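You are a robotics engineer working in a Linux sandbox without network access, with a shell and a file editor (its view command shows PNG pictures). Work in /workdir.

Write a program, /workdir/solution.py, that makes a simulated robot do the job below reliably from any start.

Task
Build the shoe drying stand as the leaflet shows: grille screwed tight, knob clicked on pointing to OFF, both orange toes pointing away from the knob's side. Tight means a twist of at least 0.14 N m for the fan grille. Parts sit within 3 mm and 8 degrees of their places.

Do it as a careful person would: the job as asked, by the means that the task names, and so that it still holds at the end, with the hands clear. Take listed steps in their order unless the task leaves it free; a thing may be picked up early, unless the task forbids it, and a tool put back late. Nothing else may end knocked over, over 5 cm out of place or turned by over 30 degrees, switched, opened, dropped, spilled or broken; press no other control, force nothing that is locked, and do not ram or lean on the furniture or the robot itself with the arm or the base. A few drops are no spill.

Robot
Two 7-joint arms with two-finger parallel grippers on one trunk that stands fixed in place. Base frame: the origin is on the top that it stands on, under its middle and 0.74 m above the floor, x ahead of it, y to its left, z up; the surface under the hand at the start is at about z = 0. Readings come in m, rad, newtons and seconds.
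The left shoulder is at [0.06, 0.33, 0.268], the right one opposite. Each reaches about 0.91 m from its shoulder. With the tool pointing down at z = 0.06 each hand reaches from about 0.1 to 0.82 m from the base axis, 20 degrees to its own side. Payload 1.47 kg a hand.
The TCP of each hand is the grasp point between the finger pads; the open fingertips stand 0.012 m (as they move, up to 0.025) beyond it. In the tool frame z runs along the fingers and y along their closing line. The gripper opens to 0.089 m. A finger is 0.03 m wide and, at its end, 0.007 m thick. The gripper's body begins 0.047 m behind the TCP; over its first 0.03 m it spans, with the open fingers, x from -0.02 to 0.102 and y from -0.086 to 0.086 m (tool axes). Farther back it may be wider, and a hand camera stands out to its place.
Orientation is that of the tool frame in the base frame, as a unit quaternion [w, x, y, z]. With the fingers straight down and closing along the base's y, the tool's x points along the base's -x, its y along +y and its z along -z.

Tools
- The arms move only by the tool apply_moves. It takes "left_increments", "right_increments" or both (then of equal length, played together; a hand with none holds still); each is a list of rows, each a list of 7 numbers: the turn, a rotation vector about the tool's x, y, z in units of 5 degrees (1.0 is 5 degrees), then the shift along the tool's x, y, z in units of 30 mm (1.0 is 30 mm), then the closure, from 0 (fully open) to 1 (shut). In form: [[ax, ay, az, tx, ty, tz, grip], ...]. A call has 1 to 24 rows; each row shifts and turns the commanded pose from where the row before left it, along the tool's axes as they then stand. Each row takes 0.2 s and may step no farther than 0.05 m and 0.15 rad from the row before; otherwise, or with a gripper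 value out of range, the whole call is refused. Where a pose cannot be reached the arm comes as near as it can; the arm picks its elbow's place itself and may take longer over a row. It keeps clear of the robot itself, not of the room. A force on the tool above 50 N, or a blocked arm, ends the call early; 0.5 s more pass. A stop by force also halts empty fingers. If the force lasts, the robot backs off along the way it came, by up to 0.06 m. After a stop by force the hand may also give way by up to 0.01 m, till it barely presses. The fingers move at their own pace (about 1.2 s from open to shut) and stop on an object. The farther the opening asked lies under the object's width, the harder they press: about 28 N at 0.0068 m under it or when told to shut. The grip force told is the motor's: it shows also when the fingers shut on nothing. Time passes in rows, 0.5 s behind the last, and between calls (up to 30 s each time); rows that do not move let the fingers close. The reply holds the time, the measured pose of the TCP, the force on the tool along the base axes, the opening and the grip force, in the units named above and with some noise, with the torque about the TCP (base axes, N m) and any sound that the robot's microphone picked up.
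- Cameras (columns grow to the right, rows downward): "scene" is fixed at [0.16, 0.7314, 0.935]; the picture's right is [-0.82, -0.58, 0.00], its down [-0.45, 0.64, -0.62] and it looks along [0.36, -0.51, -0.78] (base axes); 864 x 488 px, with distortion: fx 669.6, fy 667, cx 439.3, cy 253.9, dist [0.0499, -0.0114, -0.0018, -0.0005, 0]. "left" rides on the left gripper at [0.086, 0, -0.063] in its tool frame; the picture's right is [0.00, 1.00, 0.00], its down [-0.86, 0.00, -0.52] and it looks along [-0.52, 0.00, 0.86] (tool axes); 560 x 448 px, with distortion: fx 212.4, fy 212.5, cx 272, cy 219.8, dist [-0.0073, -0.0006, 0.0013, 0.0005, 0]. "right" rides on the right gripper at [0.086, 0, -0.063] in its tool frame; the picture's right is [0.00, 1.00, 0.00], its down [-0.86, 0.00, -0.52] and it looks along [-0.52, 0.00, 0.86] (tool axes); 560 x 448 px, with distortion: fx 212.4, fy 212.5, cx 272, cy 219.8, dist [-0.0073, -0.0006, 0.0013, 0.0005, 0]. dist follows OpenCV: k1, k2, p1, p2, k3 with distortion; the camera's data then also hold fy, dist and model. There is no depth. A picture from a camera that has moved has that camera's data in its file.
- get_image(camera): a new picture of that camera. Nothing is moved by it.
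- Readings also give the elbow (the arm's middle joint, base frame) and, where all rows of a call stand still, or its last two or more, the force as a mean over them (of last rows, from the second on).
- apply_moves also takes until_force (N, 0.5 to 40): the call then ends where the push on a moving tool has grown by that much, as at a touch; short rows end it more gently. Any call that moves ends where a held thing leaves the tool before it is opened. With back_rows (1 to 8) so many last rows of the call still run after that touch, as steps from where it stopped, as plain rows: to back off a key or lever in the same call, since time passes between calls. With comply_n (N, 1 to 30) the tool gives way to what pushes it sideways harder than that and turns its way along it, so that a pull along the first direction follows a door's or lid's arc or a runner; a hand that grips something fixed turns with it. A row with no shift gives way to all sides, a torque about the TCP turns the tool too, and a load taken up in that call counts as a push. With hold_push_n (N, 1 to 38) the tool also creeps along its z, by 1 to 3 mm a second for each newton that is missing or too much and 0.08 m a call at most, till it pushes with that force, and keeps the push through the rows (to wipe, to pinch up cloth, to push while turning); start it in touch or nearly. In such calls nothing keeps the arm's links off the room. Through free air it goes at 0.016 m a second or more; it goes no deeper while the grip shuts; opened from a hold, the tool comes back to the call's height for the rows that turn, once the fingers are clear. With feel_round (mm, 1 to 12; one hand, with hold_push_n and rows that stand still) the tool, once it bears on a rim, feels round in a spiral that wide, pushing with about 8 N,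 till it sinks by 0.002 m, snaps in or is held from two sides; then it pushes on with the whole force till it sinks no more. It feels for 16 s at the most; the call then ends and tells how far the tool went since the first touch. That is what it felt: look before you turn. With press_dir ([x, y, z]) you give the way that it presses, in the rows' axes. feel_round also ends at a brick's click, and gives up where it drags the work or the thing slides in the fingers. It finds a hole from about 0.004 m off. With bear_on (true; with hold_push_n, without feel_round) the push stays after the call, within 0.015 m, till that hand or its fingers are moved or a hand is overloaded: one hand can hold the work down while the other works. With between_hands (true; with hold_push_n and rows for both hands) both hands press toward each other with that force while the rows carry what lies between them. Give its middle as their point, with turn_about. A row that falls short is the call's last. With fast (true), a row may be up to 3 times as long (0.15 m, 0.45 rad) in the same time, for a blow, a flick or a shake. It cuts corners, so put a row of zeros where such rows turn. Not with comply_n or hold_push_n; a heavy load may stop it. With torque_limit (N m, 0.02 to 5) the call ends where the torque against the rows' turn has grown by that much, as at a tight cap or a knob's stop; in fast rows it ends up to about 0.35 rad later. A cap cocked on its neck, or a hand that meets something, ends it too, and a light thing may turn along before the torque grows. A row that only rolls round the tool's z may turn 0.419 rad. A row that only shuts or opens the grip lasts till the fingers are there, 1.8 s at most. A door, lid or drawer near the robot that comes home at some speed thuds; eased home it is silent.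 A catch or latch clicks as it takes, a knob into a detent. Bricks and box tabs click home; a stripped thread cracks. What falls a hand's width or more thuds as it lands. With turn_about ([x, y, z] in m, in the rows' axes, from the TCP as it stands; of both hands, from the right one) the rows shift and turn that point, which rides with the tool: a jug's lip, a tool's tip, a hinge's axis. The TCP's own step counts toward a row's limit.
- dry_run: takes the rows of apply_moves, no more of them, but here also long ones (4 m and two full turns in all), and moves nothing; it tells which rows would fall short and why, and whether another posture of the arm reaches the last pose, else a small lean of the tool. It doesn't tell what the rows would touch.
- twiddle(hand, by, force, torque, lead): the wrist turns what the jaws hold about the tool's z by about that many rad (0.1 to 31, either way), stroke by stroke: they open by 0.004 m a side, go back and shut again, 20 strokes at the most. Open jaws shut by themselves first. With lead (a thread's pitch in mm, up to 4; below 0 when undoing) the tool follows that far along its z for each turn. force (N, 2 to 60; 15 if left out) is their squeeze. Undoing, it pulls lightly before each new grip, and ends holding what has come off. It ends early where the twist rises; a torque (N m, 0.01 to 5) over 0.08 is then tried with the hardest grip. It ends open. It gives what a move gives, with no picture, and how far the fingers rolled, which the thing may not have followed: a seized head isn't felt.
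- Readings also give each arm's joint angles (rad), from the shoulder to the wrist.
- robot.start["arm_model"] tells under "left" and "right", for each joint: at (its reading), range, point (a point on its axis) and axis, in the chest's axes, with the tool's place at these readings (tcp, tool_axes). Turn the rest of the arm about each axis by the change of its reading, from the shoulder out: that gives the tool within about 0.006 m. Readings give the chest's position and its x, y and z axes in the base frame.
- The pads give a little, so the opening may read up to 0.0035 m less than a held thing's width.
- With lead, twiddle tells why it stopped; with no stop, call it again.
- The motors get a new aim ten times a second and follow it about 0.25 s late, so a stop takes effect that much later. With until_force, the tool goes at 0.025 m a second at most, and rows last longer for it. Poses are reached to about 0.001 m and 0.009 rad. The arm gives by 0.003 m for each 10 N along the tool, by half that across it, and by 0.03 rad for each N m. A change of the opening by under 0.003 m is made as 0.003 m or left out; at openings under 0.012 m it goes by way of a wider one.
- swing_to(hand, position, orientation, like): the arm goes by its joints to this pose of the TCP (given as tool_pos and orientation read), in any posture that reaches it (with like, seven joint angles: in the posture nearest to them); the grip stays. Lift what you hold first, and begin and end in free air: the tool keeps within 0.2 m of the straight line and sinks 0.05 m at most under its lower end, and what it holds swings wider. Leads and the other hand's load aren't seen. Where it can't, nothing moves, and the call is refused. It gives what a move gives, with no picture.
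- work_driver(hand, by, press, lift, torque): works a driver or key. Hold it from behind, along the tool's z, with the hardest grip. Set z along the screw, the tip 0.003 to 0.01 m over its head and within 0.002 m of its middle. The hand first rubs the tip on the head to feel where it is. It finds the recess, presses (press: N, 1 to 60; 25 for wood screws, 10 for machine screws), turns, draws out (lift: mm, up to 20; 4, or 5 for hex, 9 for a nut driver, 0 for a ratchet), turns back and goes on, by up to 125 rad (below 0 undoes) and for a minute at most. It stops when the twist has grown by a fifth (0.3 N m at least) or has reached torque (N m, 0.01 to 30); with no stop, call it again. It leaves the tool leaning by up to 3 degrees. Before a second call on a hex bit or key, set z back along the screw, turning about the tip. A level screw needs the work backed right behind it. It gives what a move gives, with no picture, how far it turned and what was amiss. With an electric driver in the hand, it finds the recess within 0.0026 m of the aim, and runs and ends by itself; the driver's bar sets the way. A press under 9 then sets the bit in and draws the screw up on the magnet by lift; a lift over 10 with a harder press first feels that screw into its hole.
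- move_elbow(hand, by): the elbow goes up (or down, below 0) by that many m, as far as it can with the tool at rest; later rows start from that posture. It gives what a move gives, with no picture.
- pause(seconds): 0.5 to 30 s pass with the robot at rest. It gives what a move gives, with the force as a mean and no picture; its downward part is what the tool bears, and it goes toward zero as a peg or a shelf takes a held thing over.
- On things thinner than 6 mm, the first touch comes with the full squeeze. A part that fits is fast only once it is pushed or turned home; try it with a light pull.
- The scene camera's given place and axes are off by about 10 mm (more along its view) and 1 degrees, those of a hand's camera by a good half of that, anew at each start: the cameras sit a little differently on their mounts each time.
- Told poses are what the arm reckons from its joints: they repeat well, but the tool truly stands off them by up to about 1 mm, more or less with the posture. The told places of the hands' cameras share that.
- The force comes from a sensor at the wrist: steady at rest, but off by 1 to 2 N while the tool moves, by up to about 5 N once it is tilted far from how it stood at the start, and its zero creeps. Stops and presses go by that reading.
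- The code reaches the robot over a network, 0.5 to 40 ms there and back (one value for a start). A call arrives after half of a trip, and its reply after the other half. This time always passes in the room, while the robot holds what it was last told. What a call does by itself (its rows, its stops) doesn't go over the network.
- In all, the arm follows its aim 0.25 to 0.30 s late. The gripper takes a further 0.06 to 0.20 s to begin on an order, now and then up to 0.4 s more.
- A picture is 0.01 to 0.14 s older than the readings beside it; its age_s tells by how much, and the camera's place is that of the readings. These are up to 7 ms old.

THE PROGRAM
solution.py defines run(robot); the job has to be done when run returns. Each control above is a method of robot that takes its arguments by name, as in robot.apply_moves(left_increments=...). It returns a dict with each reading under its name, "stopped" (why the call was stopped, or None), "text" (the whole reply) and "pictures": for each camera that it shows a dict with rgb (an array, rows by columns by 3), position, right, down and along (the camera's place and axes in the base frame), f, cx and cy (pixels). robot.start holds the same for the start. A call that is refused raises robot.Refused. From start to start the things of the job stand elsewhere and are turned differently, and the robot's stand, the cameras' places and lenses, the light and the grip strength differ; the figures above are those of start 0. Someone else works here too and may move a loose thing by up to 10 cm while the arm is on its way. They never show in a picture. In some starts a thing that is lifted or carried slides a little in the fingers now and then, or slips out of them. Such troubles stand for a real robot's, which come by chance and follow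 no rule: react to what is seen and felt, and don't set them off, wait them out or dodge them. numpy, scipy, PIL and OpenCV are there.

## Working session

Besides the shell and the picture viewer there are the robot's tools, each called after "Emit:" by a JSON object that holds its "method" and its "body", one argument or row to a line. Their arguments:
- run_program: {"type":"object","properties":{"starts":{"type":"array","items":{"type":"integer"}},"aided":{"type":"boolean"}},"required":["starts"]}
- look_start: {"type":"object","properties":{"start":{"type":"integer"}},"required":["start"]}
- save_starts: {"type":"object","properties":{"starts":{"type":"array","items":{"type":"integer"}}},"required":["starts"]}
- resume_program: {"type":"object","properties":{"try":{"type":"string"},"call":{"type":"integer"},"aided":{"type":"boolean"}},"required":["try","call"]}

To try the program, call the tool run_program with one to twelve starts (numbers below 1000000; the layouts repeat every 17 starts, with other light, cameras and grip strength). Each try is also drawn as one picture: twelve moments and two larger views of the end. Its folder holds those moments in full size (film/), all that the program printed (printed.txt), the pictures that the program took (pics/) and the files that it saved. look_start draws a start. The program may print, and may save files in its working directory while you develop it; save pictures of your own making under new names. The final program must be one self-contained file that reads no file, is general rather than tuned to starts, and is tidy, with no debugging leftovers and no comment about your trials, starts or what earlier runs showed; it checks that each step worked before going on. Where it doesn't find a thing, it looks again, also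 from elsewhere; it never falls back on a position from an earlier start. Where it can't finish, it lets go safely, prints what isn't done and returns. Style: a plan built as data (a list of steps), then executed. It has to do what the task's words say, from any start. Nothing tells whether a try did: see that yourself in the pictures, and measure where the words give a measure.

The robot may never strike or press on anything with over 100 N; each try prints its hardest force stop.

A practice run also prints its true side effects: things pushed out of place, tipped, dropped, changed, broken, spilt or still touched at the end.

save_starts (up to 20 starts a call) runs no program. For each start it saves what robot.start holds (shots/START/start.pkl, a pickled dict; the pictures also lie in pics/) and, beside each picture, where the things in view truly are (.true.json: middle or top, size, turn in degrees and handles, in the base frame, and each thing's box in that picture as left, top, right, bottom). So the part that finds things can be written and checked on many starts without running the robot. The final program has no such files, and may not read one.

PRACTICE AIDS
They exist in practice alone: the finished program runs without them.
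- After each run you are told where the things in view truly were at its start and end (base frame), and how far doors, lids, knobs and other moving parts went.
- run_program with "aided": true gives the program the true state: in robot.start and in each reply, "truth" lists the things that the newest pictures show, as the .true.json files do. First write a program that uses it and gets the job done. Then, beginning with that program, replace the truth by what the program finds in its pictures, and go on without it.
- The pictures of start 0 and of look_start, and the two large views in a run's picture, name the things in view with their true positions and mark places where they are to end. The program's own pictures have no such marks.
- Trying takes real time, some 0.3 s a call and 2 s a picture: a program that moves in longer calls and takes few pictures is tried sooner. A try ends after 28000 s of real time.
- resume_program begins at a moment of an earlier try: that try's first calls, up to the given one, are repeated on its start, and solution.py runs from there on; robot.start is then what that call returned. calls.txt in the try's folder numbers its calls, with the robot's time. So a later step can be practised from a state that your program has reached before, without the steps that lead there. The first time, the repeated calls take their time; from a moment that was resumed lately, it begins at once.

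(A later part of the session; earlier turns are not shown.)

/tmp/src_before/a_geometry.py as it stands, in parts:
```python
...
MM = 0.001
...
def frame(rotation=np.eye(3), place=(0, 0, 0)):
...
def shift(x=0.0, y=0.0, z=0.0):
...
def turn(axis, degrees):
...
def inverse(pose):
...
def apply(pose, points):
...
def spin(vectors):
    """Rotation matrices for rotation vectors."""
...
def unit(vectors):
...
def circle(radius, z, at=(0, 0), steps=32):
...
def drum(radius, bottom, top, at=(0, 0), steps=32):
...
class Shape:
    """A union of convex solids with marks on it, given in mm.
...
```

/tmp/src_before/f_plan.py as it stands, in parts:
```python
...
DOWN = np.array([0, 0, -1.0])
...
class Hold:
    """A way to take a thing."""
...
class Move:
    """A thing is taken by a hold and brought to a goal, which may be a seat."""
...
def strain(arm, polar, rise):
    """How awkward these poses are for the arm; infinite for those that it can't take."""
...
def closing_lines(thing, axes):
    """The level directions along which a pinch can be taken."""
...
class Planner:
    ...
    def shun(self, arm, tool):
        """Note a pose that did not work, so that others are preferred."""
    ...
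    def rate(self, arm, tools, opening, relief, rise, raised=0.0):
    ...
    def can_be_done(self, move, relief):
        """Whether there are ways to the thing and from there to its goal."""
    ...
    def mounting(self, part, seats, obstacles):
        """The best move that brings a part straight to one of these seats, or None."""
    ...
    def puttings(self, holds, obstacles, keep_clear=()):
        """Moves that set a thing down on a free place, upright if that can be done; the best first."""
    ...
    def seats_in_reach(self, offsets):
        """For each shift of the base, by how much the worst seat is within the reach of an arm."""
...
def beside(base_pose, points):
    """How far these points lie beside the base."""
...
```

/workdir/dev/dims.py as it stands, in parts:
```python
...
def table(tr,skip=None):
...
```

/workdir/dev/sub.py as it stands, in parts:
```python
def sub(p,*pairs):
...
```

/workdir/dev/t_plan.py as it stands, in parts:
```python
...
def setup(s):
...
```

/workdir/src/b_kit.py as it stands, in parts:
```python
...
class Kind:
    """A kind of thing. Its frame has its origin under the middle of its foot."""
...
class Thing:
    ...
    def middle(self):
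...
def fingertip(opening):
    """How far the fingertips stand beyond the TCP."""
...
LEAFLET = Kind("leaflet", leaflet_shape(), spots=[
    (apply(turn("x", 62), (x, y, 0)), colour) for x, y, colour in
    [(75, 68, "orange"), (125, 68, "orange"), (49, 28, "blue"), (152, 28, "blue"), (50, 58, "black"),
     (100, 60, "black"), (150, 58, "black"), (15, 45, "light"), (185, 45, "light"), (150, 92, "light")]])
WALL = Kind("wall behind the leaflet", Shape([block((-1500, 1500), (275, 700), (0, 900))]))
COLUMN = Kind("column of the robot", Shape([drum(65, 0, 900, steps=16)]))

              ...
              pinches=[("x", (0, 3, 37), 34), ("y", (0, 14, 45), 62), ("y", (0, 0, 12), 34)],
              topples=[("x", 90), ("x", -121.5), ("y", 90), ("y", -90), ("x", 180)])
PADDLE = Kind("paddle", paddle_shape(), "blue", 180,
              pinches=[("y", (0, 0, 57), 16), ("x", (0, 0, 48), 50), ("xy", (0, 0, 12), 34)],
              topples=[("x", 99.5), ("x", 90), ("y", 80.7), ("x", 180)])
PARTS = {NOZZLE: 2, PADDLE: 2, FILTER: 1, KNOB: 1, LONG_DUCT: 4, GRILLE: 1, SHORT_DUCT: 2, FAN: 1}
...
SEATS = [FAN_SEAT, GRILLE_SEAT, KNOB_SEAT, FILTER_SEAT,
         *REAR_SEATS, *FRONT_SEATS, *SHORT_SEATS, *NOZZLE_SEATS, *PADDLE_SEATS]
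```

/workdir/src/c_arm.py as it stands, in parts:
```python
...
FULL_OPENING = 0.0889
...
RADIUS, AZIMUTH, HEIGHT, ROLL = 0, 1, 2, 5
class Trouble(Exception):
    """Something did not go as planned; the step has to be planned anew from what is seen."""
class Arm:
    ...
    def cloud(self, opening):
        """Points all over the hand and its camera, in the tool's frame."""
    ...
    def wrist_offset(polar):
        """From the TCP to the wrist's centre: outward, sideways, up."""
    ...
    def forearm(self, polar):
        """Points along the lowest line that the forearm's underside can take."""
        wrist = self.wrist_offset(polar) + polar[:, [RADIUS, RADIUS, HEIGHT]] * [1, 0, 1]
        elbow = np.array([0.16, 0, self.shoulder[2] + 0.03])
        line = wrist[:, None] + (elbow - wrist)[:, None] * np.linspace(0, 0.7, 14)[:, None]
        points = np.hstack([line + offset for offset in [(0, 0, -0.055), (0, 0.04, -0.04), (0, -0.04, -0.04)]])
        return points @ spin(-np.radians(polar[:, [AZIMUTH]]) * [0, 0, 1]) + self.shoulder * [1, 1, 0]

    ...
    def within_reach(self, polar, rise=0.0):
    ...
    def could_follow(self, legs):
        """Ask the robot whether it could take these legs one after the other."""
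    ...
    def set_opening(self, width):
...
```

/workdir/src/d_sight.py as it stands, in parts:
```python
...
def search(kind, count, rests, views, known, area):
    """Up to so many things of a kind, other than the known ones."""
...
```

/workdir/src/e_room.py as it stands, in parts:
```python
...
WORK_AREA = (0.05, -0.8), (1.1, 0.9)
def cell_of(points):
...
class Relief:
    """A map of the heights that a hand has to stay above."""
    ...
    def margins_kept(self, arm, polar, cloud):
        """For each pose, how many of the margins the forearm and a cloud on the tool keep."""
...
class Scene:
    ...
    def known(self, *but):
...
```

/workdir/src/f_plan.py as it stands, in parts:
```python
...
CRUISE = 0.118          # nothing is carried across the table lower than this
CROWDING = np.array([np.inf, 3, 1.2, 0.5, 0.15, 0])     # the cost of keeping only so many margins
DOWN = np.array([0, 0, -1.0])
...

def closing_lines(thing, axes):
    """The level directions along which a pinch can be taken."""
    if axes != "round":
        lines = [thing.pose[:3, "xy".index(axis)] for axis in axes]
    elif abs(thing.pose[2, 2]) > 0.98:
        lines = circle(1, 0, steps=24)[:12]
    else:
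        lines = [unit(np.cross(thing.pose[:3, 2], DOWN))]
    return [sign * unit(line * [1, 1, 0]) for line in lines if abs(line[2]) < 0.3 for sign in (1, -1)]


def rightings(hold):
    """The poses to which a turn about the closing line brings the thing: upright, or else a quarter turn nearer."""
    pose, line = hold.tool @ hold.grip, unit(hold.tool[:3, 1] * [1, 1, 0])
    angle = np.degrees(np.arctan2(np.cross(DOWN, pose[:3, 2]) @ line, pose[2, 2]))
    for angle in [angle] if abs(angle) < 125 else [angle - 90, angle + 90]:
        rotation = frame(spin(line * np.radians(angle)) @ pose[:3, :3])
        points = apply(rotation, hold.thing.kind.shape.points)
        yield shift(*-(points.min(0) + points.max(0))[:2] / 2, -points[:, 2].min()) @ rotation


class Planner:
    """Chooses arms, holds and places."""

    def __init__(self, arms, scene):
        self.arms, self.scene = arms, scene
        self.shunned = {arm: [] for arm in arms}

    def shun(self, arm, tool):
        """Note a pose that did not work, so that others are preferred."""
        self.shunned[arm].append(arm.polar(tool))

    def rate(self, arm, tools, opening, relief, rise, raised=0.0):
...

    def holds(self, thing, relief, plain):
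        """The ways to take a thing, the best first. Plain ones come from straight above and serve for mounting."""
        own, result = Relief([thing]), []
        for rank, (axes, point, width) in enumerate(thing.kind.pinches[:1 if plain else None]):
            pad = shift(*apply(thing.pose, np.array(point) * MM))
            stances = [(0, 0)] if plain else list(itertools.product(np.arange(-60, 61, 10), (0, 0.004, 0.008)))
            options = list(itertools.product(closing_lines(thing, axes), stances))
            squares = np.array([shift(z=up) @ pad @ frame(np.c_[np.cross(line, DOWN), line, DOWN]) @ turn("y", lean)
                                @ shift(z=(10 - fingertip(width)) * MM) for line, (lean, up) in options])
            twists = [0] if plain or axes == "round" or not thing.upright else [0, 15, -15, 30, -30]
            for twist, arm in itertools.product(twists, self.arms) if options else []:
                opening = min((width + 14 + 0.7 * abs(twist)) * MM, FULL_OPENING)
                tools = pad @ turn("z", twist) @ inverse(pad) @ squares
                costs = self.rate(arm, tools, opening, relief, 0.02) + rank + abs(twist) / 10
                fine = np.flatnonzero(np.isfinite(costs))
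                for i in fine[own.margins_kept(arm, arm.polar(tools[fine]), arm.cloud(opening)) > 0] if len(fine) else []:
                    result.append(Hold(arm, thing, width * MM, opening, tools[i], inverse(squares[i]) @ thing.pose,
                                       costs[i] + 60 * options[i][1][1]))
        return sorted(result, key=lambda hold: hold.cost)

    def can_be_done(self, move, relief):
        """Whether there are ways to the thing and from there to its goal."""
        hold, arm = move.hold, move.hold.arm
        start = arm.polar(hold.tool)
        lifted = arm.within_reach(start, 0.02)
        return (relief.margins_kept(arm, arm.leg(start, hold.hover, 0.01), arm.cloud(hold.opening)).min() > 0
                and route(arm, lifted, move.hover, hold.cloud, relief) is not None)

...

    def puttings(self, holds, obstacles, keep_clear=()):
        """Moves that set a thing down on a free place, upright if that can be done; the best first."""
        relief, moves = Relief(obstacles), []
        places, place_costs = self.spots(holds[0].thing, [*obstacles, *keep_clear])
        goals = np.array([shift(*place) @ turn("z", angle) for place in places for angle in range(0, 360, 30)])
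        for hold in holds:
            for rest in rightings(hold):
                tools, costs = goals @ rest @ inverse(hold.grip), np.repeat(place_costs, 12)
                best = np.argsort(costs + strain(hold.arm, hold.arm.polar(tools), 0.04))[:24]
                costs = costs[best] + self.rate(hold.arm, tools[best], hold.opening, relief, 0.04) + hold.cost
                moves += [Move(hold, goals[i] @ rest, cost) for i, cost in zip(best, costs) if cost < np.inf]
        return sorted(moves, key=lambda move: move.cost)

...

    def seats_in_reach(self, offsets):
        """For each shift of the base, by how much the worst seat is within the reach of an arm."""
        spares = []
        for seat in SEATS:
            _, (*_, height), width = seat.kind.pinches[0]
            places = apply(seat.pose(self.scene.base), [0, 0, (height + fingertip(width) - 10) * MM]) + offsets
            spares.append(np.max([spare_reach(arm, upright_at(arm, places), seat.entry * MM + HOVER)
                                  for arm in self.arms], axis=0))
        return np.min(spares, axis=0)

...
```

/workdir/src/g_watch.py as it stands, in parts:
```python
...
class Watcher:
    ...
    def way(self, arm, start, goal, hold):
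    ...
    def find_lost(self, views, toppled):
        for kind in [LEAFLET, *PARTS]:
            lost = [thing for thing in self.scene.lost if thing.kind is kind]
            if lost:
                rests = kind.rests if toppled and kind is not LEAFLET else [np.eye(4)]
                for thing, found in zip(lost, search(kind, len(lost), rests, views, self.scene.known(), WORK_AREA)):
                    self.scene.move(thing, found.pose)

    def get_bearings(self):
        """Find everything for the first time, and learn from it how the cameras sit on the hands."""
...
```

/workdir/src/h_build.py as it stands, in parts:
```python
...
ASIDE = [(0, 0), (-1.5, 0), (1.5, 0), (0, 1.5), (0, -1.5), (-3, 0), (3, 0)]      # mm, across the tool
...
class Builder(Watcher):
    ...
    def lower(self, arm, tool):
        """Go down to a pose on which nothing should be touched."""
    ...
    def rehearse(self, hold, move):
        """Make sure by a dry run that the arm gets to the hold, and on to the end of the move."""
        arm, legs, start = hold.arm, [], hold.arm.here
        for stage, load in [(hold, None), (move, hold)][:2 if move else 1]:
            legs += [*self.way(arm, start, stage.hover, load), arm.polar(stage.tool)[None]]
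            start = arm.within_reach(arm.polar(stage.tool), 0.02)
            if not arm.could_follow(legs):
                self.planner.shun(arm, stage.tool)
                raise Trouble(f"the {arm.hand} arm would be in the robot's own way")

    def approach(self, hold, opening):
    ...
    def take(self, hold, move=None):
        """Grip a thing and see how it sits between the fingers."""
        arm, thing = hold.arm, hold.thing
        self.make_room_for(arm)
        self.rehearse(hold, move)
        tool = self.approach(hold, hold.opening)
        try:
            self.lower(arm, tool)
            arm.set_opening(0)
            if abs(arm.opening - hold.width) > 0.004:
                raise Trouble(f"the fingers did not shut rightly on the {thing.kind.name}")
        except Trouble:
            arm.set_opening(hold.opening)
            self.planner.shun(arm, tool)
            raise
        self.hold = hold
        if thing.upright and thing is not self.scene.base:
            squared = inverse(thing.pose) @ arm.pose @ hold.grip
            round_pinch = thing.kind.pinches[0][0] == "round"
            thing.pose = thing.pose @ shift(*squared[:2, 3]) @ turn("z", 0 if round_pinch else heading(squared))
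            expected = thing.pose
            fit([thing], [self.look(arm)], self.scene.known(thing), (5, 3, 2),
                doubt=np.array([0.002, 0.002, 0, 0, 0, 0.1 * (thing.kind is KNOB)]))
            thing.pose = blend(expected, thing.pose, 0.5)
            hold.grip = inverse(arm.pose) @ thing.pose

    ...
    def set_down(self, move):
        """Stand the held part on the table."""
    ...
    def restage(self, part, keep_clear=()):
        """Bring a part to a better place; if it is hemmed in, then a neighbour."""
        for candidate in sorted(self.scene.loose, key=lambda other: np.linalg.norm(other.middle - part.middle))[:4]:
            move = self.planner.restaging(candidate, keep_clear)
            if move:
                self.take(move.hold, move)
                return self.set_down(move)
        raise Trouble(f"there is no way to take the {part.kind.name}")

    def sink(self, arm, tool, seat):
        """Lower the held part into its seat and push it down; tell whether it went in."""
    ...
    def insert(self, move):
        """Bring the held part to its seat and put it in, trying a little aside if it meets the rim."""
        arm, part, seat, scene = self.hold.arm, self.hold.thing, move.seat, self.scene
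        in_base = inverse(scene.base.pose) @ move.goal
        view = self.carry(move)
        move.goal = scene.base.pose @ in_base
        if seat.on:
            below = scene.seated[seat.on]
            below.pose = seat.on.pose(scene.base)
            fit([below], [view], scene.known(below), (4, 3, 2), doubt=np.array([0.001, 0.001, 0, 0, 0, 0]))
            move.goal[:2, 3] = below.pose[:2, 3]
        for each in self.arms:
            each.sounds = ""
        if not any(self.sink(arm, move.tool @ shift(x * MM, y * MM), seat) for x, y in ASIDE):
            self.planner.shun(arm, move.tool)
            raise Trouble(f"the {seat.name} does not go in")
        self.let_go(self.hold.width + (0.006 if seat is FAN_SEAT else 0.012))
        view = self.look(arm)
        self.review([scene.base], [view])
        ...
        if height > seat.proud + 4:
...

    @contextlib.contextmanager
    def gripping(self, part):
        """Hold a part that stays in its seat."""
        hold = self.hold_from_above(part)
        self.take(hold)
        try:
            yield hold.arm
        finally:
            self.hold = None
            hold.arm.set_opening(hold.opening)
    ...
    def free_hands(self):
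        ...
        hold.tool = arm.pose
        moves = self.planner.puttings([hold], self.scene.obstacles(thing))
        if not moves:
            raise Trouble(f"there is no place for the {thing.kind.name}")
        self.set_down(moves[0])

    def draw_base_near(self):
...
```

```bash
cd /workdir && python - <<'E'
import sys;sys.path.insert(0,'dev')
from sub import sub
sub('src/b_kit.py',
('''topples=[("x", 90), ("x", -121.5), ("y", 90), ("y", -90), ("x", 180)])''','''topples=[("x", -58.4), ("x", 92.4), ("y", 90), ("y", -90), ("x", 128.5), ("x", 180)])'''),
('''topples=[("x", 99.5), ("x", 90), ("y", 80.7), ("x", 180)])''','''topples=[("x", 99.5), ("y", 80.5), ("x", 180)])'''),
('''COLUMN = Kind(''','''ROOM_TO_WORK = Kind("room to work", Shape([drum(140, 0, 10, steps=16)]))
COLUMN = Kind('''))
sub('src/c_arm.py',
('''        points = np.hstack([line + offset for offset in [(0, 0, -0.055), (0, 0.04, -0.04), (0, -0.04, -0.04)]])
''','''        up = spin(np.radians(polar[:, 3:]) * [1, 1, 0])[..., 2]
        hanging = wrist - self.wrist_offset(polar) + 0.247 * up + 0.076 * (up * up[:, 2:] - [0, 0, 1])
        line = np.hstack([line, hanging[:, None]])
        points = np.hstack([line + offset for offset in [(0, 0, -0.06), (0, 0.04, -0.04), (0, -0.04, -0.04)]])
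'''),
('''        """Points along the lowest line that the forearm's underside can take."""''','''        """Points along the lowest line that the underside of forearm and wrist can take."""'''))
s=open('src/f_plan.py').read()
a=s.index('def closing_lines(');b=s.index('class Planner:')
s=s[:a]+'''def closing_lines(thing, axes):
    """The directions, not far from level, along which a pinch can be taken."""
    if axes != "round":
        lines = [thing.pose[:3, "xyz".index(axis)] for axis in axes]
    elif abs(thing.pose[2, 2]) > 0.98:
        lines = circle(1, 0, steps=24)[:12]
    else:
        lines = [unit(np.cross(thing.pose[:3, 2], DOWN))]
    return [sign * line for line in lines if abs(line[2]) < 0.72 for sign in (1, -1)]


def closing_along(line):
    """The tool's turn in which it closes along a line and points as far down as it can."""
    side = unit(np.cross(line, DOWN))
    return frame(np.c_[side, line, np.cross(side, line)])


def fit_for(holds, rest):
    """Those of the holds that can put their thing into a rest, each with the thing's pose there; the best first."""
    result = []
    for hold in holds:
        kind = hold.thing.kind
        pose = min((rest @ turn("z", angle) for angle in range(0, 360, kind.period or 15)),
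                   key=lambda pose: (pose @ inverse(hold.grip))[2, 2])
        tool = pose @ inverse(hold.grip)
        lean = np.degrees(np.arccos(np.clip(-tool[2, 2], -1, 1)))
        if lean < MOST_LEAN and apply(tool, hold.arm.cloud(hold.opening))[:, 2].min() > 0.002 - DROP:
            result.append((hold.cost + (lean / 50) ** 2, hold, shift(*-apply(pose, kind.shape.middle)[:2]) @ pose))
    return [(hold, pose) for _, hold, pose in sorted(result, key=lambda entry: entry[0])]


'''+s[b:]
a=s.index('    def holds(self');b=s.index('    def can_be_done(')
s=s[:a]+'''    def holds(self, thing, relief, plain):
        """The ways to take a thing, the best first. Plain ones come from straight above and serve for mounting.
        Others may lean, or meet the thing askew; it then turns as the fingers shut."""
        own, result = Relief([thing]), []
        stances = [(0, 0)] if plain else list(itertools.product(np.arange(-60, 61, 10), (0, 0.004, 0.008)))
        for rank, (axes, point, width) in enumerate(thing.kind.pinches[:1 if plain else None]):
            pad = shift(*apply(thing.pose, np.array(point) * MM))
            lifts = np.array([shift(z=up) @ pad for _, up in stances])
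            leans = np.array([turn("y", lean) @ shift(z=(10 - fingertip(width)) * MM) for lean, _ in stances])
            twists = [0] if plain or axes == "round" or not thing.upright else [0, 15, -15, 30, -30]
            for line, twist, arm in itertools.product(closing_lines(thing, axes), twists, self.arms):
                askew = abs(twist) + np.degrees(np.arcsin(abs(line[2])))
                opening = min((width + 14 + 0.7 * askew) * MM, FULL_OPENING)
                squares = lifts @ closing_along(line) @ leans
                tools = lifts @ turn("z", twist) @ closing_along(unit(line * [1, 1, 0])) @ leans
                costs = self.rate(arm, tools, opening, relief, 0.02) + rank + askew / 10
                clear = own.margins_kept(arm, arm.polar(tools), arm.cloud(opening)) > 0
                result += [Hold(arm, thing, width * MM, opening, tools[i], inverse(squares[i]) @ thing.pose,
                                costs[i] + 60 * stances[i][1]) for i in np.flatnonzero(clear & np.isfinite(costs))]
        return sorted(result, key=lambda hold: hold.cost)

'''+s[b:]
a=s.index('    def puttings(self');b=s.index('    def seats_in_reach(')
s=s[:a]+'''    def puttings(self, hold, rest, spots, relief):
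        """Moves that set a thing down on one of the free places, the best first."""
        places, place_costs = spots
        goals = np.array([shift(*place) for place in places])[:, None] @ [turn("z", a) @ rest for a in range(0, 360, 30)]
        goals, costs = goals.reshape(-1, 4, 4), np.repeat(place_costs, 12)
        tools = goals @ inverse(hold.grip)
        polar = hold.arm.polar(tools)
        if rest[2, 2] < 0.98:       # to be righted later, a thing had best lie in line with the arm
            costs += 2 * np.sin(np.radians(polar[:, ROLL])) ** 2 + 10 * abs(polar[:, RADIUS] - 0.48)
        best = np.argsort(costs + strain(hold.arm, polar, 0.04))[:80]
        costs = costs[best] + self.rate(hold.arm, tools[best], hold.opening, relief, 0.04, raised=DROP) + hold.cost
        return [Move(hold, goals[best[i]], costs[i]) for i in np.argsort(costs) if costs[i] < np.inf]

    def restaging(self, part, keep_clear=()):
        """The best move that stands a part where it is easy to mount from; failing that,
        one that lays it where it can be righted; failing that, None."""
        obstacles, rests = self.scene.obstacles(part), part.kind.rests
        relief, spots = Relief(obstacles), self.spots(part, [*obstacles, *keep_clear])
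        holds = self.holds(part, relief, plain=False)
        for rest in rests[:1 if part.upright else None] if len(spots[0]) else []:
            options = fit_for(holds, rest)[:36]
            for first in range(0, len(options), 9):
                moves = [move for hold, pose in options[first:first + 9]
                         for move in self.puttings(hold, pose, spots, relief)[:4 if rest is rests[0] else 24:1]]
                for move in sorted(moves, key=lambda move: move.cost)[:24]:
                    if self.can_be_done(move, relief) and (rest is rests[0] or fit_for(
                            self.holds(Thing(part.kind, move.goal), relief, plain=False), rests[0])):
                        return move
        return None

'''+s[b:]
s=s.replace('''CROWDING = ''','''DROP = 0.005            # how far above the table a thing may be let go
MOST_LEAN = 66          # degrees, of the tool from straight down
CROWDING = ''')
open('src/f_plan.py','w').write(s)
sub('src/h_build.py',
('''        for candidate in sorted(self.scene.loose, key=lambda other: np.linalg.norm(other.middle - part.middle))[:4]:
            move = self.planner.restaging(candidate, keep_clear)
''','''        room = Thing(ROOM_TO_WORK, shift(*part.middle[:2]))
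        distances = {other: np.linalg.norm((other.middle - part.middle)[:2]) for other in self.scene.loose}
        for candidate in sorted((other for other in distances if distances[other] < 0.18), key=distances.get):
            move = self.planner.restaging(candidate, keep_clear if candidate is part else [*keep_clear, room])
'''),
('''        moves = self.planner.puttings([hold], self.scene.obstacles(thing))
        if not moves:
            raise Trouble(f"there is no place for the {thing.kind.name}")
        self.set_down(moves[0])
''','''        obstacles = self.scene.obstacles(thing)
        spots = self.planner.spots(thing, obstacles)
        for rest in thing.kind.rests:
            for _, pose in fit_for([hold], rest):
                for move in self.planner.puttings(hold, pose, spots, Relief(obstacles)):
                    return self.set_down(move)
        raise Trouble(f"there is no place for the {thing.kind.name}")
'''),
('''            legs += [*self.way(arm, start, stage.hover, load), arm.polar(stage.tool)[None]]
            start = arm.within_reach(arm.polar(stage.tool), 0.02)
            if not arm.could_follow(legs):
                self.planner.shun(arm, stage.tool)
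                raise Trouble(f"the {arm.hand} arm would be in the robot's own way")
''','''            with self.planner.trying(arm, stage.tool):
                legs += [*self.way(arm, start, stage.hover, load), arm.polar(stage.tool)[None]]
                if not arm.could_follow(legs):
                    raise Trouble(f"the {arm.hand} arm would be in the robot's own way")
            start = arm.within_reach(arm.polar(stage.tool), 0.02)
'''),
('''        try:
            self.lower(arm, tool)
            arm.set_opening(0)
            if abs(arm.opening - hold.width) > 0.004:
                raise Trouble(f"the fingers did not shut rightly on the {thing.kind.name}")
        except Trouble:
            arm.set_opening(hold.opening)
            self.planner.shun(arm, tool)
            raise
''','''        with self.planner.trying(arm, tool):
            self.lower(arm, tool)
            arm.set_opening(0)
            if abs(arm.opening - hold.width) > 0.004:
                arm.set_opening(hold.opening)
                raise Trouble(f"the fingers did not shut rightly on the {thing.kind.name}")
'''),
('''        if not any(self.sink(arm, move.tool @ shift(x * MM, y * MM), seat) for x, y in ASIDE):
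            self.planner.shun(arm, move.tool)
            raise Trouble(f"the {seat.name} does not go in")
''','''        with self.planner.trying(arm, move.tool):
            if not any(self.sink(arm, move.tool @ shift(x * MM, y * MM), seat) for x, y in ASIDE):
                raise Trouble(f"the {seat.name} does not go in")
'''))
sub('src/f_plan.py',
('''    def shun(self, arm, tool):
        """Note a pose that did not work, so that others are preferred."""
        self.shunned[arm].append(arm.polar(tool))
''','''    @contextlib.contextmanager
    def trying(self, arm, tool):
        """Note a pose if it leads to trouble, so that others are preferred from then on."""
        try:
            yield
        except Trouble:
            self.shunned[arm].append(arm.polar(tool))
            raise
'''))
sub('src/g_watch.py',
('''                for thing, found in zip(lost, search(kind, len(lost), rests, views, self.scene.known(), WORK_AREA)):
                    self.scene.move(thing, found.pose)
''','''                for thing, found in zip(lost, search(kind, len(lost), rests, views, self.scene.known(), WORK_AREA)):
                    if kind is LEAFLET or self.scene.table is None or self.scene.table[cell_of(found.middle)]:
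                        self.scene.move(thing, found.pose)
'''))
E
cat > dev/t_topple.py <<'E'
exec(open('/workdir/dev/t_plan.py').read().split("if __name__")[0])
def case(seed):
    rng=np.random.default_rng(seed);s=17+seed%17;b=setup(s);sc=b.scene;b.draw_base_near();b.log=[]
    n=rng.integers(0,len(SEATS));seat=SEATS[n]
    for st in SEATS[:n]:
        p=[p for p in sc.loose if p.kind is st.kind][0];p.pose=st.pose(sc.base);sc.seated[st]=p
    part=[p for p in sc.loose if p.kind is seat.kind][0];k=part.kind;i=rng.integers(1,len(k.rests));a=part.middle;z=seat.pose(sc.base)[:3,3]
    for _ in range(200):
        at=a+(z-a)*rng.uniform(0,1)+rng.normal(0,.05,3);r=k.rests[i]
        t=Thing(k,shift(*at[:2])@turn('z',rng.uniform(0,360))@shift(*-apply(r,k.shape.middle)[:2])@r);P=apply(t.pose,k.shape.cloud)
        if (Relief(sc.obstacles(part)).heights[cell_of(P)][:,0]<.003).all() and sc.table[cell_of(t.middle)]: break
    part.pose=t.pose;return b,part,seat,i
if __name__=='__main__':
  res=collections.defaultdict(list)
  for seed in range(int(sys.argv[1]),int(sys.argv[2])):
    b,part,seat,i=case(seed);t=time.time();gapb=beside(b.scene.base.pose,apply(part.pose,part.kind.shape.points)).min();pos=part.middle
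    try:
        for _ in range(6):
            if not part.upright: b.restage(part)
        ok=part.upright
    except Trouble as e: ok=False
    res[part.kind.name,part.kind.topples[i-1]].append(len(b.log) if ok else 'X')
    if not ok or len(b.log)>2 or len(sys.argv)>3: print(seed,'ok' if ok else 'FAIL',part.kind.name,part.kind.topples[i-1],pos,f'gap {gapb:.3f} {time.time()-t:.0f}s',len(b.log),flush=True)
    if len(sys.argv)>3: print(*b.log,sep='\n')
  for k in sorted(res): print(k,*res[k])
E
(python dev/t_topple.py 0 50 > /tmp/a.txt &) ; time python dev/t_topple.py 50 100 >/tmp/b.txt; sleep 20; cat /tmp/a.txt /tmp/b.txt
```

```text
Traceback (most recent call last):
  File "/workdir/dev/t_topple.py", line 16, in <module>
    b,part,seat,i=case(seed);t=time.time();gapb=beside(b.scene.base.pose,apply(part.pose,part.kind.shape.points)).min();pos=part.middle
                  ~~~~^^^^^^
  File "/workdir/dev/t_topple.py", line 3, in case
    rng=np.random.default_rng(seed);s=17+seed%17;b=setup(s);sc=b.scene;b.draw_base_near();b.log=[]
                                                   ~~~~~^^^
  File "<string>", line 13, in setup
  File "/workdir/src/h_build.py", line 14, in __init__
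    super().__init__(robot)
    ~~~~~~~~~~~~~~~~^^^^^^^
  File "/workdir/src/g_watch.py", line 19, in __init__
    self.troubles = Trouble, robot.Refused
                             ^^^^^^^^^^^^^
AttributeError: 'R' object has no attribute 'Refused'
Traceback (most recent call last):
  File "/workdir/dev/t_topple.py", line 16, in <module>
    b,part,seat,i=case(seed);t=time.time();gapb=beside(b.scene.base.pose,apply(part.pose,part.kind.shape.points)).min();pos=part.middle
                  ~~~~^^^^^^
  File "/workdir/dev/t_topple.py", line 3, in case
    rng=np.random.default_rng(seed);s=17+seed%17;b=setup(s);sc=b.scene;b.draw_base_near();b.log=[]
                                                   ~~~~~^^^
  File "<string>", line 13, in setup
  File "/workdir/src/h_build.py", line 14, in __init__
    super().__init__(robot)
    ~~~~~~~~~~~~~~~~^^^^^^^
  File "/workdir/src/g_watch.py", line 19, in __init__
    self.troubles = Trouble, robot.Refused
                             ^^^^^^^^^^^^^
AttributeError: 'R' object has no attribute 'Refused'

real	0m0.545s
user	0m0.441s
sys	0m0.053s
```

```bash
cd /workdir && wc -l src/*.py && cat src/a_geometry.py src/b_kit.py
```

```text
  197 src/a_geometry.py
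  180 src/b_kit.py
  172 src/c_arm.py
  340 src/d_sight.py
  105 src/e_room.py
  279 src/f_plan.py
  185 src/g_watch.py
  407 src/h_build.py
 1865 total
import collections
import contextlib
import functools
import itertools
from dataclasses import dataclass, field, replace

import cv2
import numpy as np
from scipy import ndimage
from scipy.spatial import ConvexHull
from scipy.spatial.transform import Rotation

MM = 0.001
HANDS = ("left", "right")


# ---------------------------------------------------------------- geometry

def frame(rotation=np.eye(3), place=(0, 0, 0)):
    pose = np.eye(4)
    pose[:3, :3], pose[:3, 3] = rotation, place
    return pose


def shift(x=0.0, y=0.0, z=0.0):
    return frame(place=(x, y, z))


def turn(axis, degrees):
    i = "xyz".index(axis)
    j, k = (i + 1) % 3, (i + 2) % 3
    pose = np.eye(4)
    pose[j, j] = pose[k, k] = np.cos(np.radians(degrees))
    pose[k, j] = np.sin(np.radians(degrees))
    pose[j, k] = -pose[k, j]
    return pose


def inverse(pose):
    return frame(pose[:3, :3].T, -pose[:3, :3].T @ pose[:3, 3])


def apply(pose, points):
    return np.asarray(points) @ pose[:3, :3].T + pose[:3, 3]


def spin(vectors):
    """Rotation matrices for rotation vectors."""
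    vectors = np.array(vectors, float)
    return Rotation.from_rotvec(vectors.reshape(-1, 3)).as_matrix().reshape(vectors.shape + (3,))


def from_step(step):
    """The pose made of a shift and a rotation vector (six numbers)."""
    return frame(spin(step[3:]), step[:3])


def to_step(pose):
    return np.r_[pose[:3, 3], Rotation.from_matrix(pose[:3, :3]).as_rotvec()]


def gap(a, b):
    """Distance (m) and angle (degrees) between two poses."""
    step = to_step(inverse(a) @ b)
    return np.linalg.norm(step[:3]), np.degrees(np.linalg.norm(step[3:]))


def blend(a, b, share):
    return a @ from_step(to_step(inverse(a) @ b) * share)


def heading(pose):
    return np.degrees(np.arctan2(pose[1, 0], pose[0, 0]))


def wrap(degrees, period=360):
    return (degrees + period / 2) % period - period / 2


def unit(vectors):
    return vectors / (np.linalg.norm(vectors, axis=-1, keepdims=True) + 1e-12)


def dot(a, b):
    return np.einsum("...i,...i->...", a, b)


def outline(half_x, half_y, radius, z, at=(0, 0), steps=4):
    """A level rectangle with round corners, counterclockwise."""
    points = []
    for corner, (sx, sy) in enumerate([(1, 1), (-1, 1), (-1, -1), (1, -1)]):
        for angle in (corner + np.linspace(0, 1, steps)) * np.pi / 2:
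            points.append((at[0] + sx * (half_x - radius) + radius * np.cos(angle),
                           at[1] + sy * (half_y - radius) + radius * np.sin(angle), z))
    return np.array(points)


def circle(radius, z, at=(0, 0), steps=32):
    angle = np.arange(steps) * 2 * np.pi / steps
    return np.c_[at[0] + radius * np.cos(angle), at[1] + radius * np.sin(angle), np.full(steps, z)]


def prism(half_x, half_y, radius, bottom, top, bevel, at=(0, 0)):
    """A block with round upright edges and a bevel round its top."""
    return np.vstack([outline(half_x, half_y, radius, bottom, at),
                      outline(half_x, half_y, radius, top - bevel, at),
                      outline(half_x - bevel, half_y - bevel, max(radius - bevel, radius / 4), top, at)])


def drum(radius, bottom, top, at=(0, 0), steps=32):
    return np.vstack([circle(radius, bottom, at, steps), circle(radius, top, at, steps)])


def block(xs, ys, zs):
    return np.array(list(itertools.product(xs, ys, zs)), float)


def slab(profile, half, bevel, axis):
    """A convex counterclockwise profile (across, up), drawn out along x or y, with bevelled rims."""
    profile = np.array(profile, float)
    along = unit(np.roll(profile, -1, 0) - profile)
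    inward = np.c_[-along[:, 1], along[:, 0]]
    before = np.roll(inward, 1, 0)
    inner = profile + bevel * (inward + before) / (1 + dot(inward, before))[:, None]
    layers = [(inner, -half), (profile, bevel - half), (profile, half - bevel), (inner, half)]
    points = np.vstack([np.c_[np.full(len(rim), offset), rim] for rim, offset in layers])
    return points if axis == "x" else points[:, [1, 0, 2]]


class Shape:
    """A union of convex solids with marks on it, given in mm.

    A mark is a flat loop of points with the dark side on its left, seen from outside,
    and a sign: 1 if the loop is dark within, -1 if it is light within.
    """

    def __init__(self, solids, marks=()):
        self.solids = [np.asarray(solid, float) * MM for solid in solids]
        loops = [np.asarray(loop, float) * MM for loop, _ in marks]
        self.points = np.vstack(self.solids + loops)
        self.middles = np.array([(solid.min(0) + solid.max(0)) / 2 for solid in self.solids])
        self.radii = np.array([np.linalg.norm(solid - middle, axis=1).max()
                               for solid, middle in zip(self.solids, self.middles)])
        self.middle = (self.points.min(0) + self.points.max(0)) / 2
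        self.radius = np.linalg.norm(self.points - self.middle, axis=1).max()
        self.planes, edges, first = [], [], 0
        for number, solid in enumerate(self.solids):
            hull = ConvexHull(solid)
            self.planes.append(np.unique(hull.equations.round(6) + 0.0, axis=0))
            for face, corner in np.ndindex(hull.neighbors.shape):
                other = hull.neighbors[face, corner]
                one, two = hull.equations[face, :3], hull.equations[other, :3]
                if face < other and one @ two < 1 - 1e-9:
                    ends = np.delete(hull.simplices[face], corner) + first
                    edges.append((ends, one, two, unit(one + two), number))
            first += len(solid)
        for loop, (_, sign) in zip(loops, marks):
            following = np.roll(loop, -1, 0)
            normal = unit(np.cross(loop, following).sum(0))
            for i, along in enumerate(unit(following - loop)):
                ends = np.array([i, (i + 1) % len(loop)]) + first
                edges.append((ends, normal, -normal, sign * np.cross(along, normal), -1))
            first += len(loop)
        self.ends, self.face, self.other_face, self.outward, self.owner = map(np.array, zip(*edges))

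    def cloud(self):
        """Points all over the surface, closer together on small solids."""
        points = []
        for solid, radius in zip(self.solids, self.radii):
            spacing = np.clip(radius / 7, 0.004, 0.012)
            for corners in solid[ConvexHull(solid).simplices]:
                count = int(np.ptp(corners, axis=0).max() / spacing) + 1
                shares = np.array([(i, j, count - i - j) for i in range(count + 1) for j in range(count + 1 - i)])
                points.append(shares @ corners / count)
        points = np.vstack(points)
        return points[np.unique((points / 0.003).round(), axis=0, return_index=True)[1]]

    def distance(self, points):
        """A lower bound on the distance of each point from the shape; below zero within it."""
        return np.min([(points @ planes[:, :3].T + planes[:, 3]).max(1) for planes in self.planes], axis=0)

    def hits(self, eyes, rays, swell=0.0):
        """Where each ray enters each solid, in lengths of the ray (inf for a miss)."""
        eyes, rays = np.broadcast_arrays(eyes, rays)
        result = np.full((len(self.solids), len(rays)), np.inf)
        to_middles = self.middles[:, None] - eyes
        ahead = np.maximum(dot(to_middles, unit(rays)), 0)
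        near = dot(to_middles, to_middles) - ahead ** 2 < (self.radii[:, None] + swell) ** 2
        for number in np.flatnonzero(near.any(1)):
            normals, offsets = self.planes[number][:, :3].T, self.planes[number][:, 3]
            rate = rays[near[number]] @ normals + 1e-12
            at = (swell - eyes[near[number]] @ normals - offsets) / rate
            enter = np.where(rate < 0, at, 0).max(1)
            leave = np.where(rate > 0, at, np.inf).min(1)
            result[number, near[number]] = np.where(enter < leave, enter, np.inf)
        return result


# ---------------------------------------------------------------- the kit (sizes in mm)

@dataclass(eq=False)
class Kind:
    """A kind of thing. Its frame has its origin under the middle of its foot."""
    name: str
    shape: Shape
    colour: str = None
    period: int = 360       # the turn after which it is the same again; 0 if it is round
    pinches: tuple = ()     # (closing axes, point between the pads, width); the first is the one for mounting
    topples: tuple = ()     # turns into the other poses in which it can lie, the easiest to right first
    spots: tuple = ()       # (point, colour) where it shows another colour

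    def rests(self):
        """Its poses on a level top, the upright one first."""
        turns = [np.eye(4)] + [turn(*topple) for topple in self.topples]
        return [shift(z=-apply(pose, np.vstack(self.shape.solids))[:, 2].min()) @ pose for pose in turns]


@dataclass(eq=False)
class Thing:
    kind: Kind
    pose: np.ndarray
    lost: bool = False

    @property
    def middle(self):
        return apply(self.pose, self.kind.shape.middle)

    @property
    def top(self):
        return apply(self.pose, self.kind.shape.points)[:, 2].max()

    @property
    def upright(self):
        return self.pose[2, 2] > 0.98


@dataclass(eq=False)
class Seat:
    """Where a part belongs, in the base's frame."""
    name: str
    kind: Kind
    place: tuple
    entry: float            # how far above its place the part meets the seat
    proud: float = 0        # how far above its place it stands till it is screwed or clicked home
    on: "Seat" = None

    def pose(self, base):
        return base.pose @ shift(*np.array(self.place) * MM)


DECK = 52
REAR, FRONT = [(-62, 46), (62, 46)], [(-130, -40), (130, -40)]
HOUSING, SLOT, SHAFT = (0, -32), (-72, -36), (70, -45)


def base_shape():
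    solids = [prism(160, 80, 7, 0, DECK, 4), drum(27, DECK, 78, HOUSING), prism(9.9, 28.8, 1, DECK, 72.7, 0.3, SLOT),
              drum(3, DECK, 63.7, SHAFT, 12)] + [prism(13, 13, 4, DECK, 68.6, 2.2, at) for at in REAR + FRONT]
    marks = [(outline(9.6, 9.6, 2, 68.6, at), 1) for at in REAR + FRONT]
    marks += [(circle(23.2, 78, HOUSING), 1), (circle(2.5, 74.4, HOUSING, 12), -1), (circle(2.7, 63.7, SHAFT, 12), -1),
              (outline(9.9, 28.8, 0.3, 72.7, SLOT, 2), -1), (outline(7.9, 26.8, 0.3, 72.7, SLOT, 2), 1)]
    return Shape(solids, marks)


def duct_shape(body):
    spigot = np.vstack([outline(13.4, 13.4, 4.5, body), outline(13.4, 13.4, 4.5, body + 14.3),
                        outline(11.6, 11.6, 2.7, body + 16.8)])
    return Shape([prism(17.1, 17.1, 5, 0, body, 0.1), spigot], [(outline(9.6, 9.6, 3, body + 16.8), 1)])


def nozzle_shape():
    toe = [(-17, 26), (16.6, 26), (45.6, 46.5), (40.8, 58.2), (-6.1, 57.8), (-16.2, 45.1)]
    return Shape([prism(17.2, 17.2, 5.5, 0, 26, 0.7), slab(toe, 17, 1.9, "x")],
                 [(outline(11, 1.5, 0.2, 58.4, (0, 5.5 + 8 * i), 2), 1) for i in range(4)])


def both_faces(across, up, half, axis):
    """A dark upright rectangle on two opposite faces."""
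    loop = np.array([(half, across[i], up[j]) for i, j in [(0, 0), (1, 0), (1, 1), (0, 1)]], float)
    return [(apply(turn("z", angle + (90 if axis == "y" else 0)), loop), 1) for angle in (0, 180)]


def paddle_shape():
    edge = [(15.7, 26), (25.5, 50.2), (18, 73.5), (9.6, 80)]
    blade = slab(edge + [(-x, z) for x, z in edge[::-1]], 8, 1.6, "y")
    slots = [mark for x in (-10, 0, 10) for mark in both_faces((x - 1.5, x + 1.5), (41.5, 66.5), 8, "y")]
    return Shape([prism(17, 17, 5.5, 0, 24.4, 0.7), blade], slots)


def fan_shape():
    return Shape([drum(21.9, 0, 1.4), drum(20.2, 1.4, 14), drum(7.1, 14, 34.2)],
                 [(circle(3.1, 34.2, steps=12), 1), (circle(7.1, 34.2), -1)])


def grille_shape():
    return Shape([drum(30.1, 0, 22.2)], [(circle(26.5 - 3 * i, 22.3), (-1) ** i) for i in range(6)])


def knob_shape():
    return Shape([np.vstack([drum(14, 0, 16.9), circle(12.9, 18)])], [(outline(1.3, 4.8, 0.1, 18.35, (0, 7.3), 2), -1)])


def filter_shape():
    return Shape([prism(6, 25.3, 2, 0, 46, 1.5)], both_faces((-20.4, 20.4), (13.6, 32.3), 6, "x"))


def leaflet_shape():
    lean = turn("x", 62)
    sheet = apply(lean, block((-210, 210), (0, 300), (-2, 0)))
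    return Shape([sheet], [(apply(lean, outline(64, 32, 0.1, 0, (100, 44), 2)), 1)])


def fingertip(opening):
    """How far the fingertips stand beyond the TCP."""
    return np.sqrt(55 ** 2 - (opening / 2 - 9) ** 2) - 30


@functools.lru_cache(maxsize=None)
def hand_shape(opening):
    """The gripper with its linkage and wrist, in the tool's frame."""
    y, tip = opening / 2, fingertip(opening)
    solids = [block((-20, 20), (-56, 56), (-47, -150)), block((-60, 38), (-45, 45), (-100, -160)),
              drum(46, -290, -160, steps=12)]
    for side in (1, -1):
        solids += [block((-15, 15), (side * y, side * (y + 7)), (tip, tip - 10)),
                   block((-16, 16), (side * y, side * (y + 13)), (tip - 7, tip - 42)),
                   np.vstack([block((-12, 12), (side * (y + 1), side * (y + 18)), (tip - 38,)),
                              block((-12, 12), (side * (y + 26),), (tip - 50,)),
                              block((-12, 12), (side * 10, side * (y + 42)), (tip - 70, tip - 78))])]
    return Shape(solids)


def duct(name, body, colour):
    return Kind(name, duct_shape(body), colour, 90,
                pinches=[("xy", (0, 0, body - 12), 34), ("xy", (0, 0, 16), 34)],
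                topples=[("x", 90), ("x", 180)], spots=[((0, 0, body + 16), "black")])


BASE = Kind("base", base_shape(), "black", pinches=[("round", (*HOUSING, 68), 53)])
LEAFLET = Kind("leaflet", leaflet_shape(), spots=[
    (apply(turn("x", 62), (x, y, 0)), colour) for x, y, colour in
    [(75, 68, "orange"), (125, 68, "orange"), (49, 28, "blue"), (152, 28, "blue"), (50, 58, "black"),
     (100, 60, "black"), (150, 58, "black"), (15, 45, "light"), (185, 45, "light"), (150, 92, "light")]])
WALL = Kind("wall behind the leaflet", Shape([block((-1500, 1500), (275, 700), (0, 900))]))
ROOM_TO_WORK = Kind("room to work", Shape([drum(140, 0, 10, steps=16)]))
COLUMN = Kind("column of the robot", Shape([drum(65, 0, 900, steps=16)]))

FAN = Kind("fan wheel", fan_shape(), "pale", 0, pinches=[("round", (0, 0, 33), 14), ("round", (0, 0, 7), 42)],
           topples=[("x", 112), ("x", 180)], spots=[((4, 0, 34), "white"), ((-4, 0, 34), "white")])
GRILLE = Kind("grille", grille_shape(), "grey", 0, pinches=[("round", (0, 0, 17), 60)],
              topples=[("x", 90), ("x", 180)])
KNOB = Kind("knob", knob_shape(), "orange", pinches=[("round", (0, 0, 16), 28)], topples=[("x", 90), ("x", 180)])
FILTER = Kind("filter", filter_shape(), "green", 180, pinches=[("x", (0, 0, 38), 12), ("y", (0, 0, 32), 50)],
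              topples=[("y", 90), ("x", 90)])
LONG_DUCT = duct("long duct", 80, "grey")
SHORT_DUCT = duct("short duct", 55, "white")
NOZZLE = Kind("nozzle", nozzle_shape(), "orange",
              pinches=[("x", (0, 3, 37), 34), ("y", (0, 14, 45), 62), ("y", (0, 0, 12), 34)],
              topples=[("x", -58.4), ("x", 92.4), ("y", 90), ("y", -90), ("x", 128.5), ("x", 180)])
PADDLE = Kind("paddle", paddle_shape(), "blue", 180,
              pinches=[("y", (0, 0, 57), 16), ("x", (0, 0, 48), 50), ("xy", (0, 0, 12), 34)],
              topples=[("x", 99.5), ("y", 80.5), ("x", 180)])
PARTS = {NOZZLE: 2, PADDLE: 2, FILTER: 1, KNOB: 1, LONG_DUCT: 4, GRILLE: 1, SHORT_DUCT: 2, FAN: 1}

FAN_SEAT = Seat("fan wheel", FAN, (*HOUSING, DECK), entry=24)
GRILLE_SEAT = Seat("grille", GRILLE, (*HOUSING, 71), entry=7, proud=6)
KNOB_SEAT = Seat("knob", KNOB, (*SHAFT, DECK), entry=13, proud=1.2)
FILTER_SEAT = Seat("filter", FILTER, (*SLOT, DECK), entry=21)
REAR_SEATS = [Seat("rear long duct", LONG_DUCT, (*at, DECK), entry=16) for at in REAR]
FRONT_SEATS = [Seat("front long duct", LONG_DUCT, (*at, DECK), entry=16) for at in FRONT]
SHORT_SEATS = [Seat("short duct", SHORT_DUCT, (*seat.place[:2], DECK + 80), entry=16, on=seat) for seat in REAR_SEATS]
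NOZZLE_SEATS = [Seat("nozzle", NOZZLE, (*seat.place[:2], DECK + 135), entry=16, on=seat) for seat in SHORT_SEATS]
PADDLE_SEATS = [Seat("paddle", PADDLE, (*seat.place[:2], DECK + 80), entry=16, on=seat) for seat in FRONT_SEATS]
SEATS = [FAN_SEAT, GRILLE_SEAT, KNOB_SEAT, FILTER_SEAT,
         *REAR_SEATS, *FRONT_SEATS, *SHORT_SEATS, *NOZZLE_SEATS, *PADDLE_SEATS]
```

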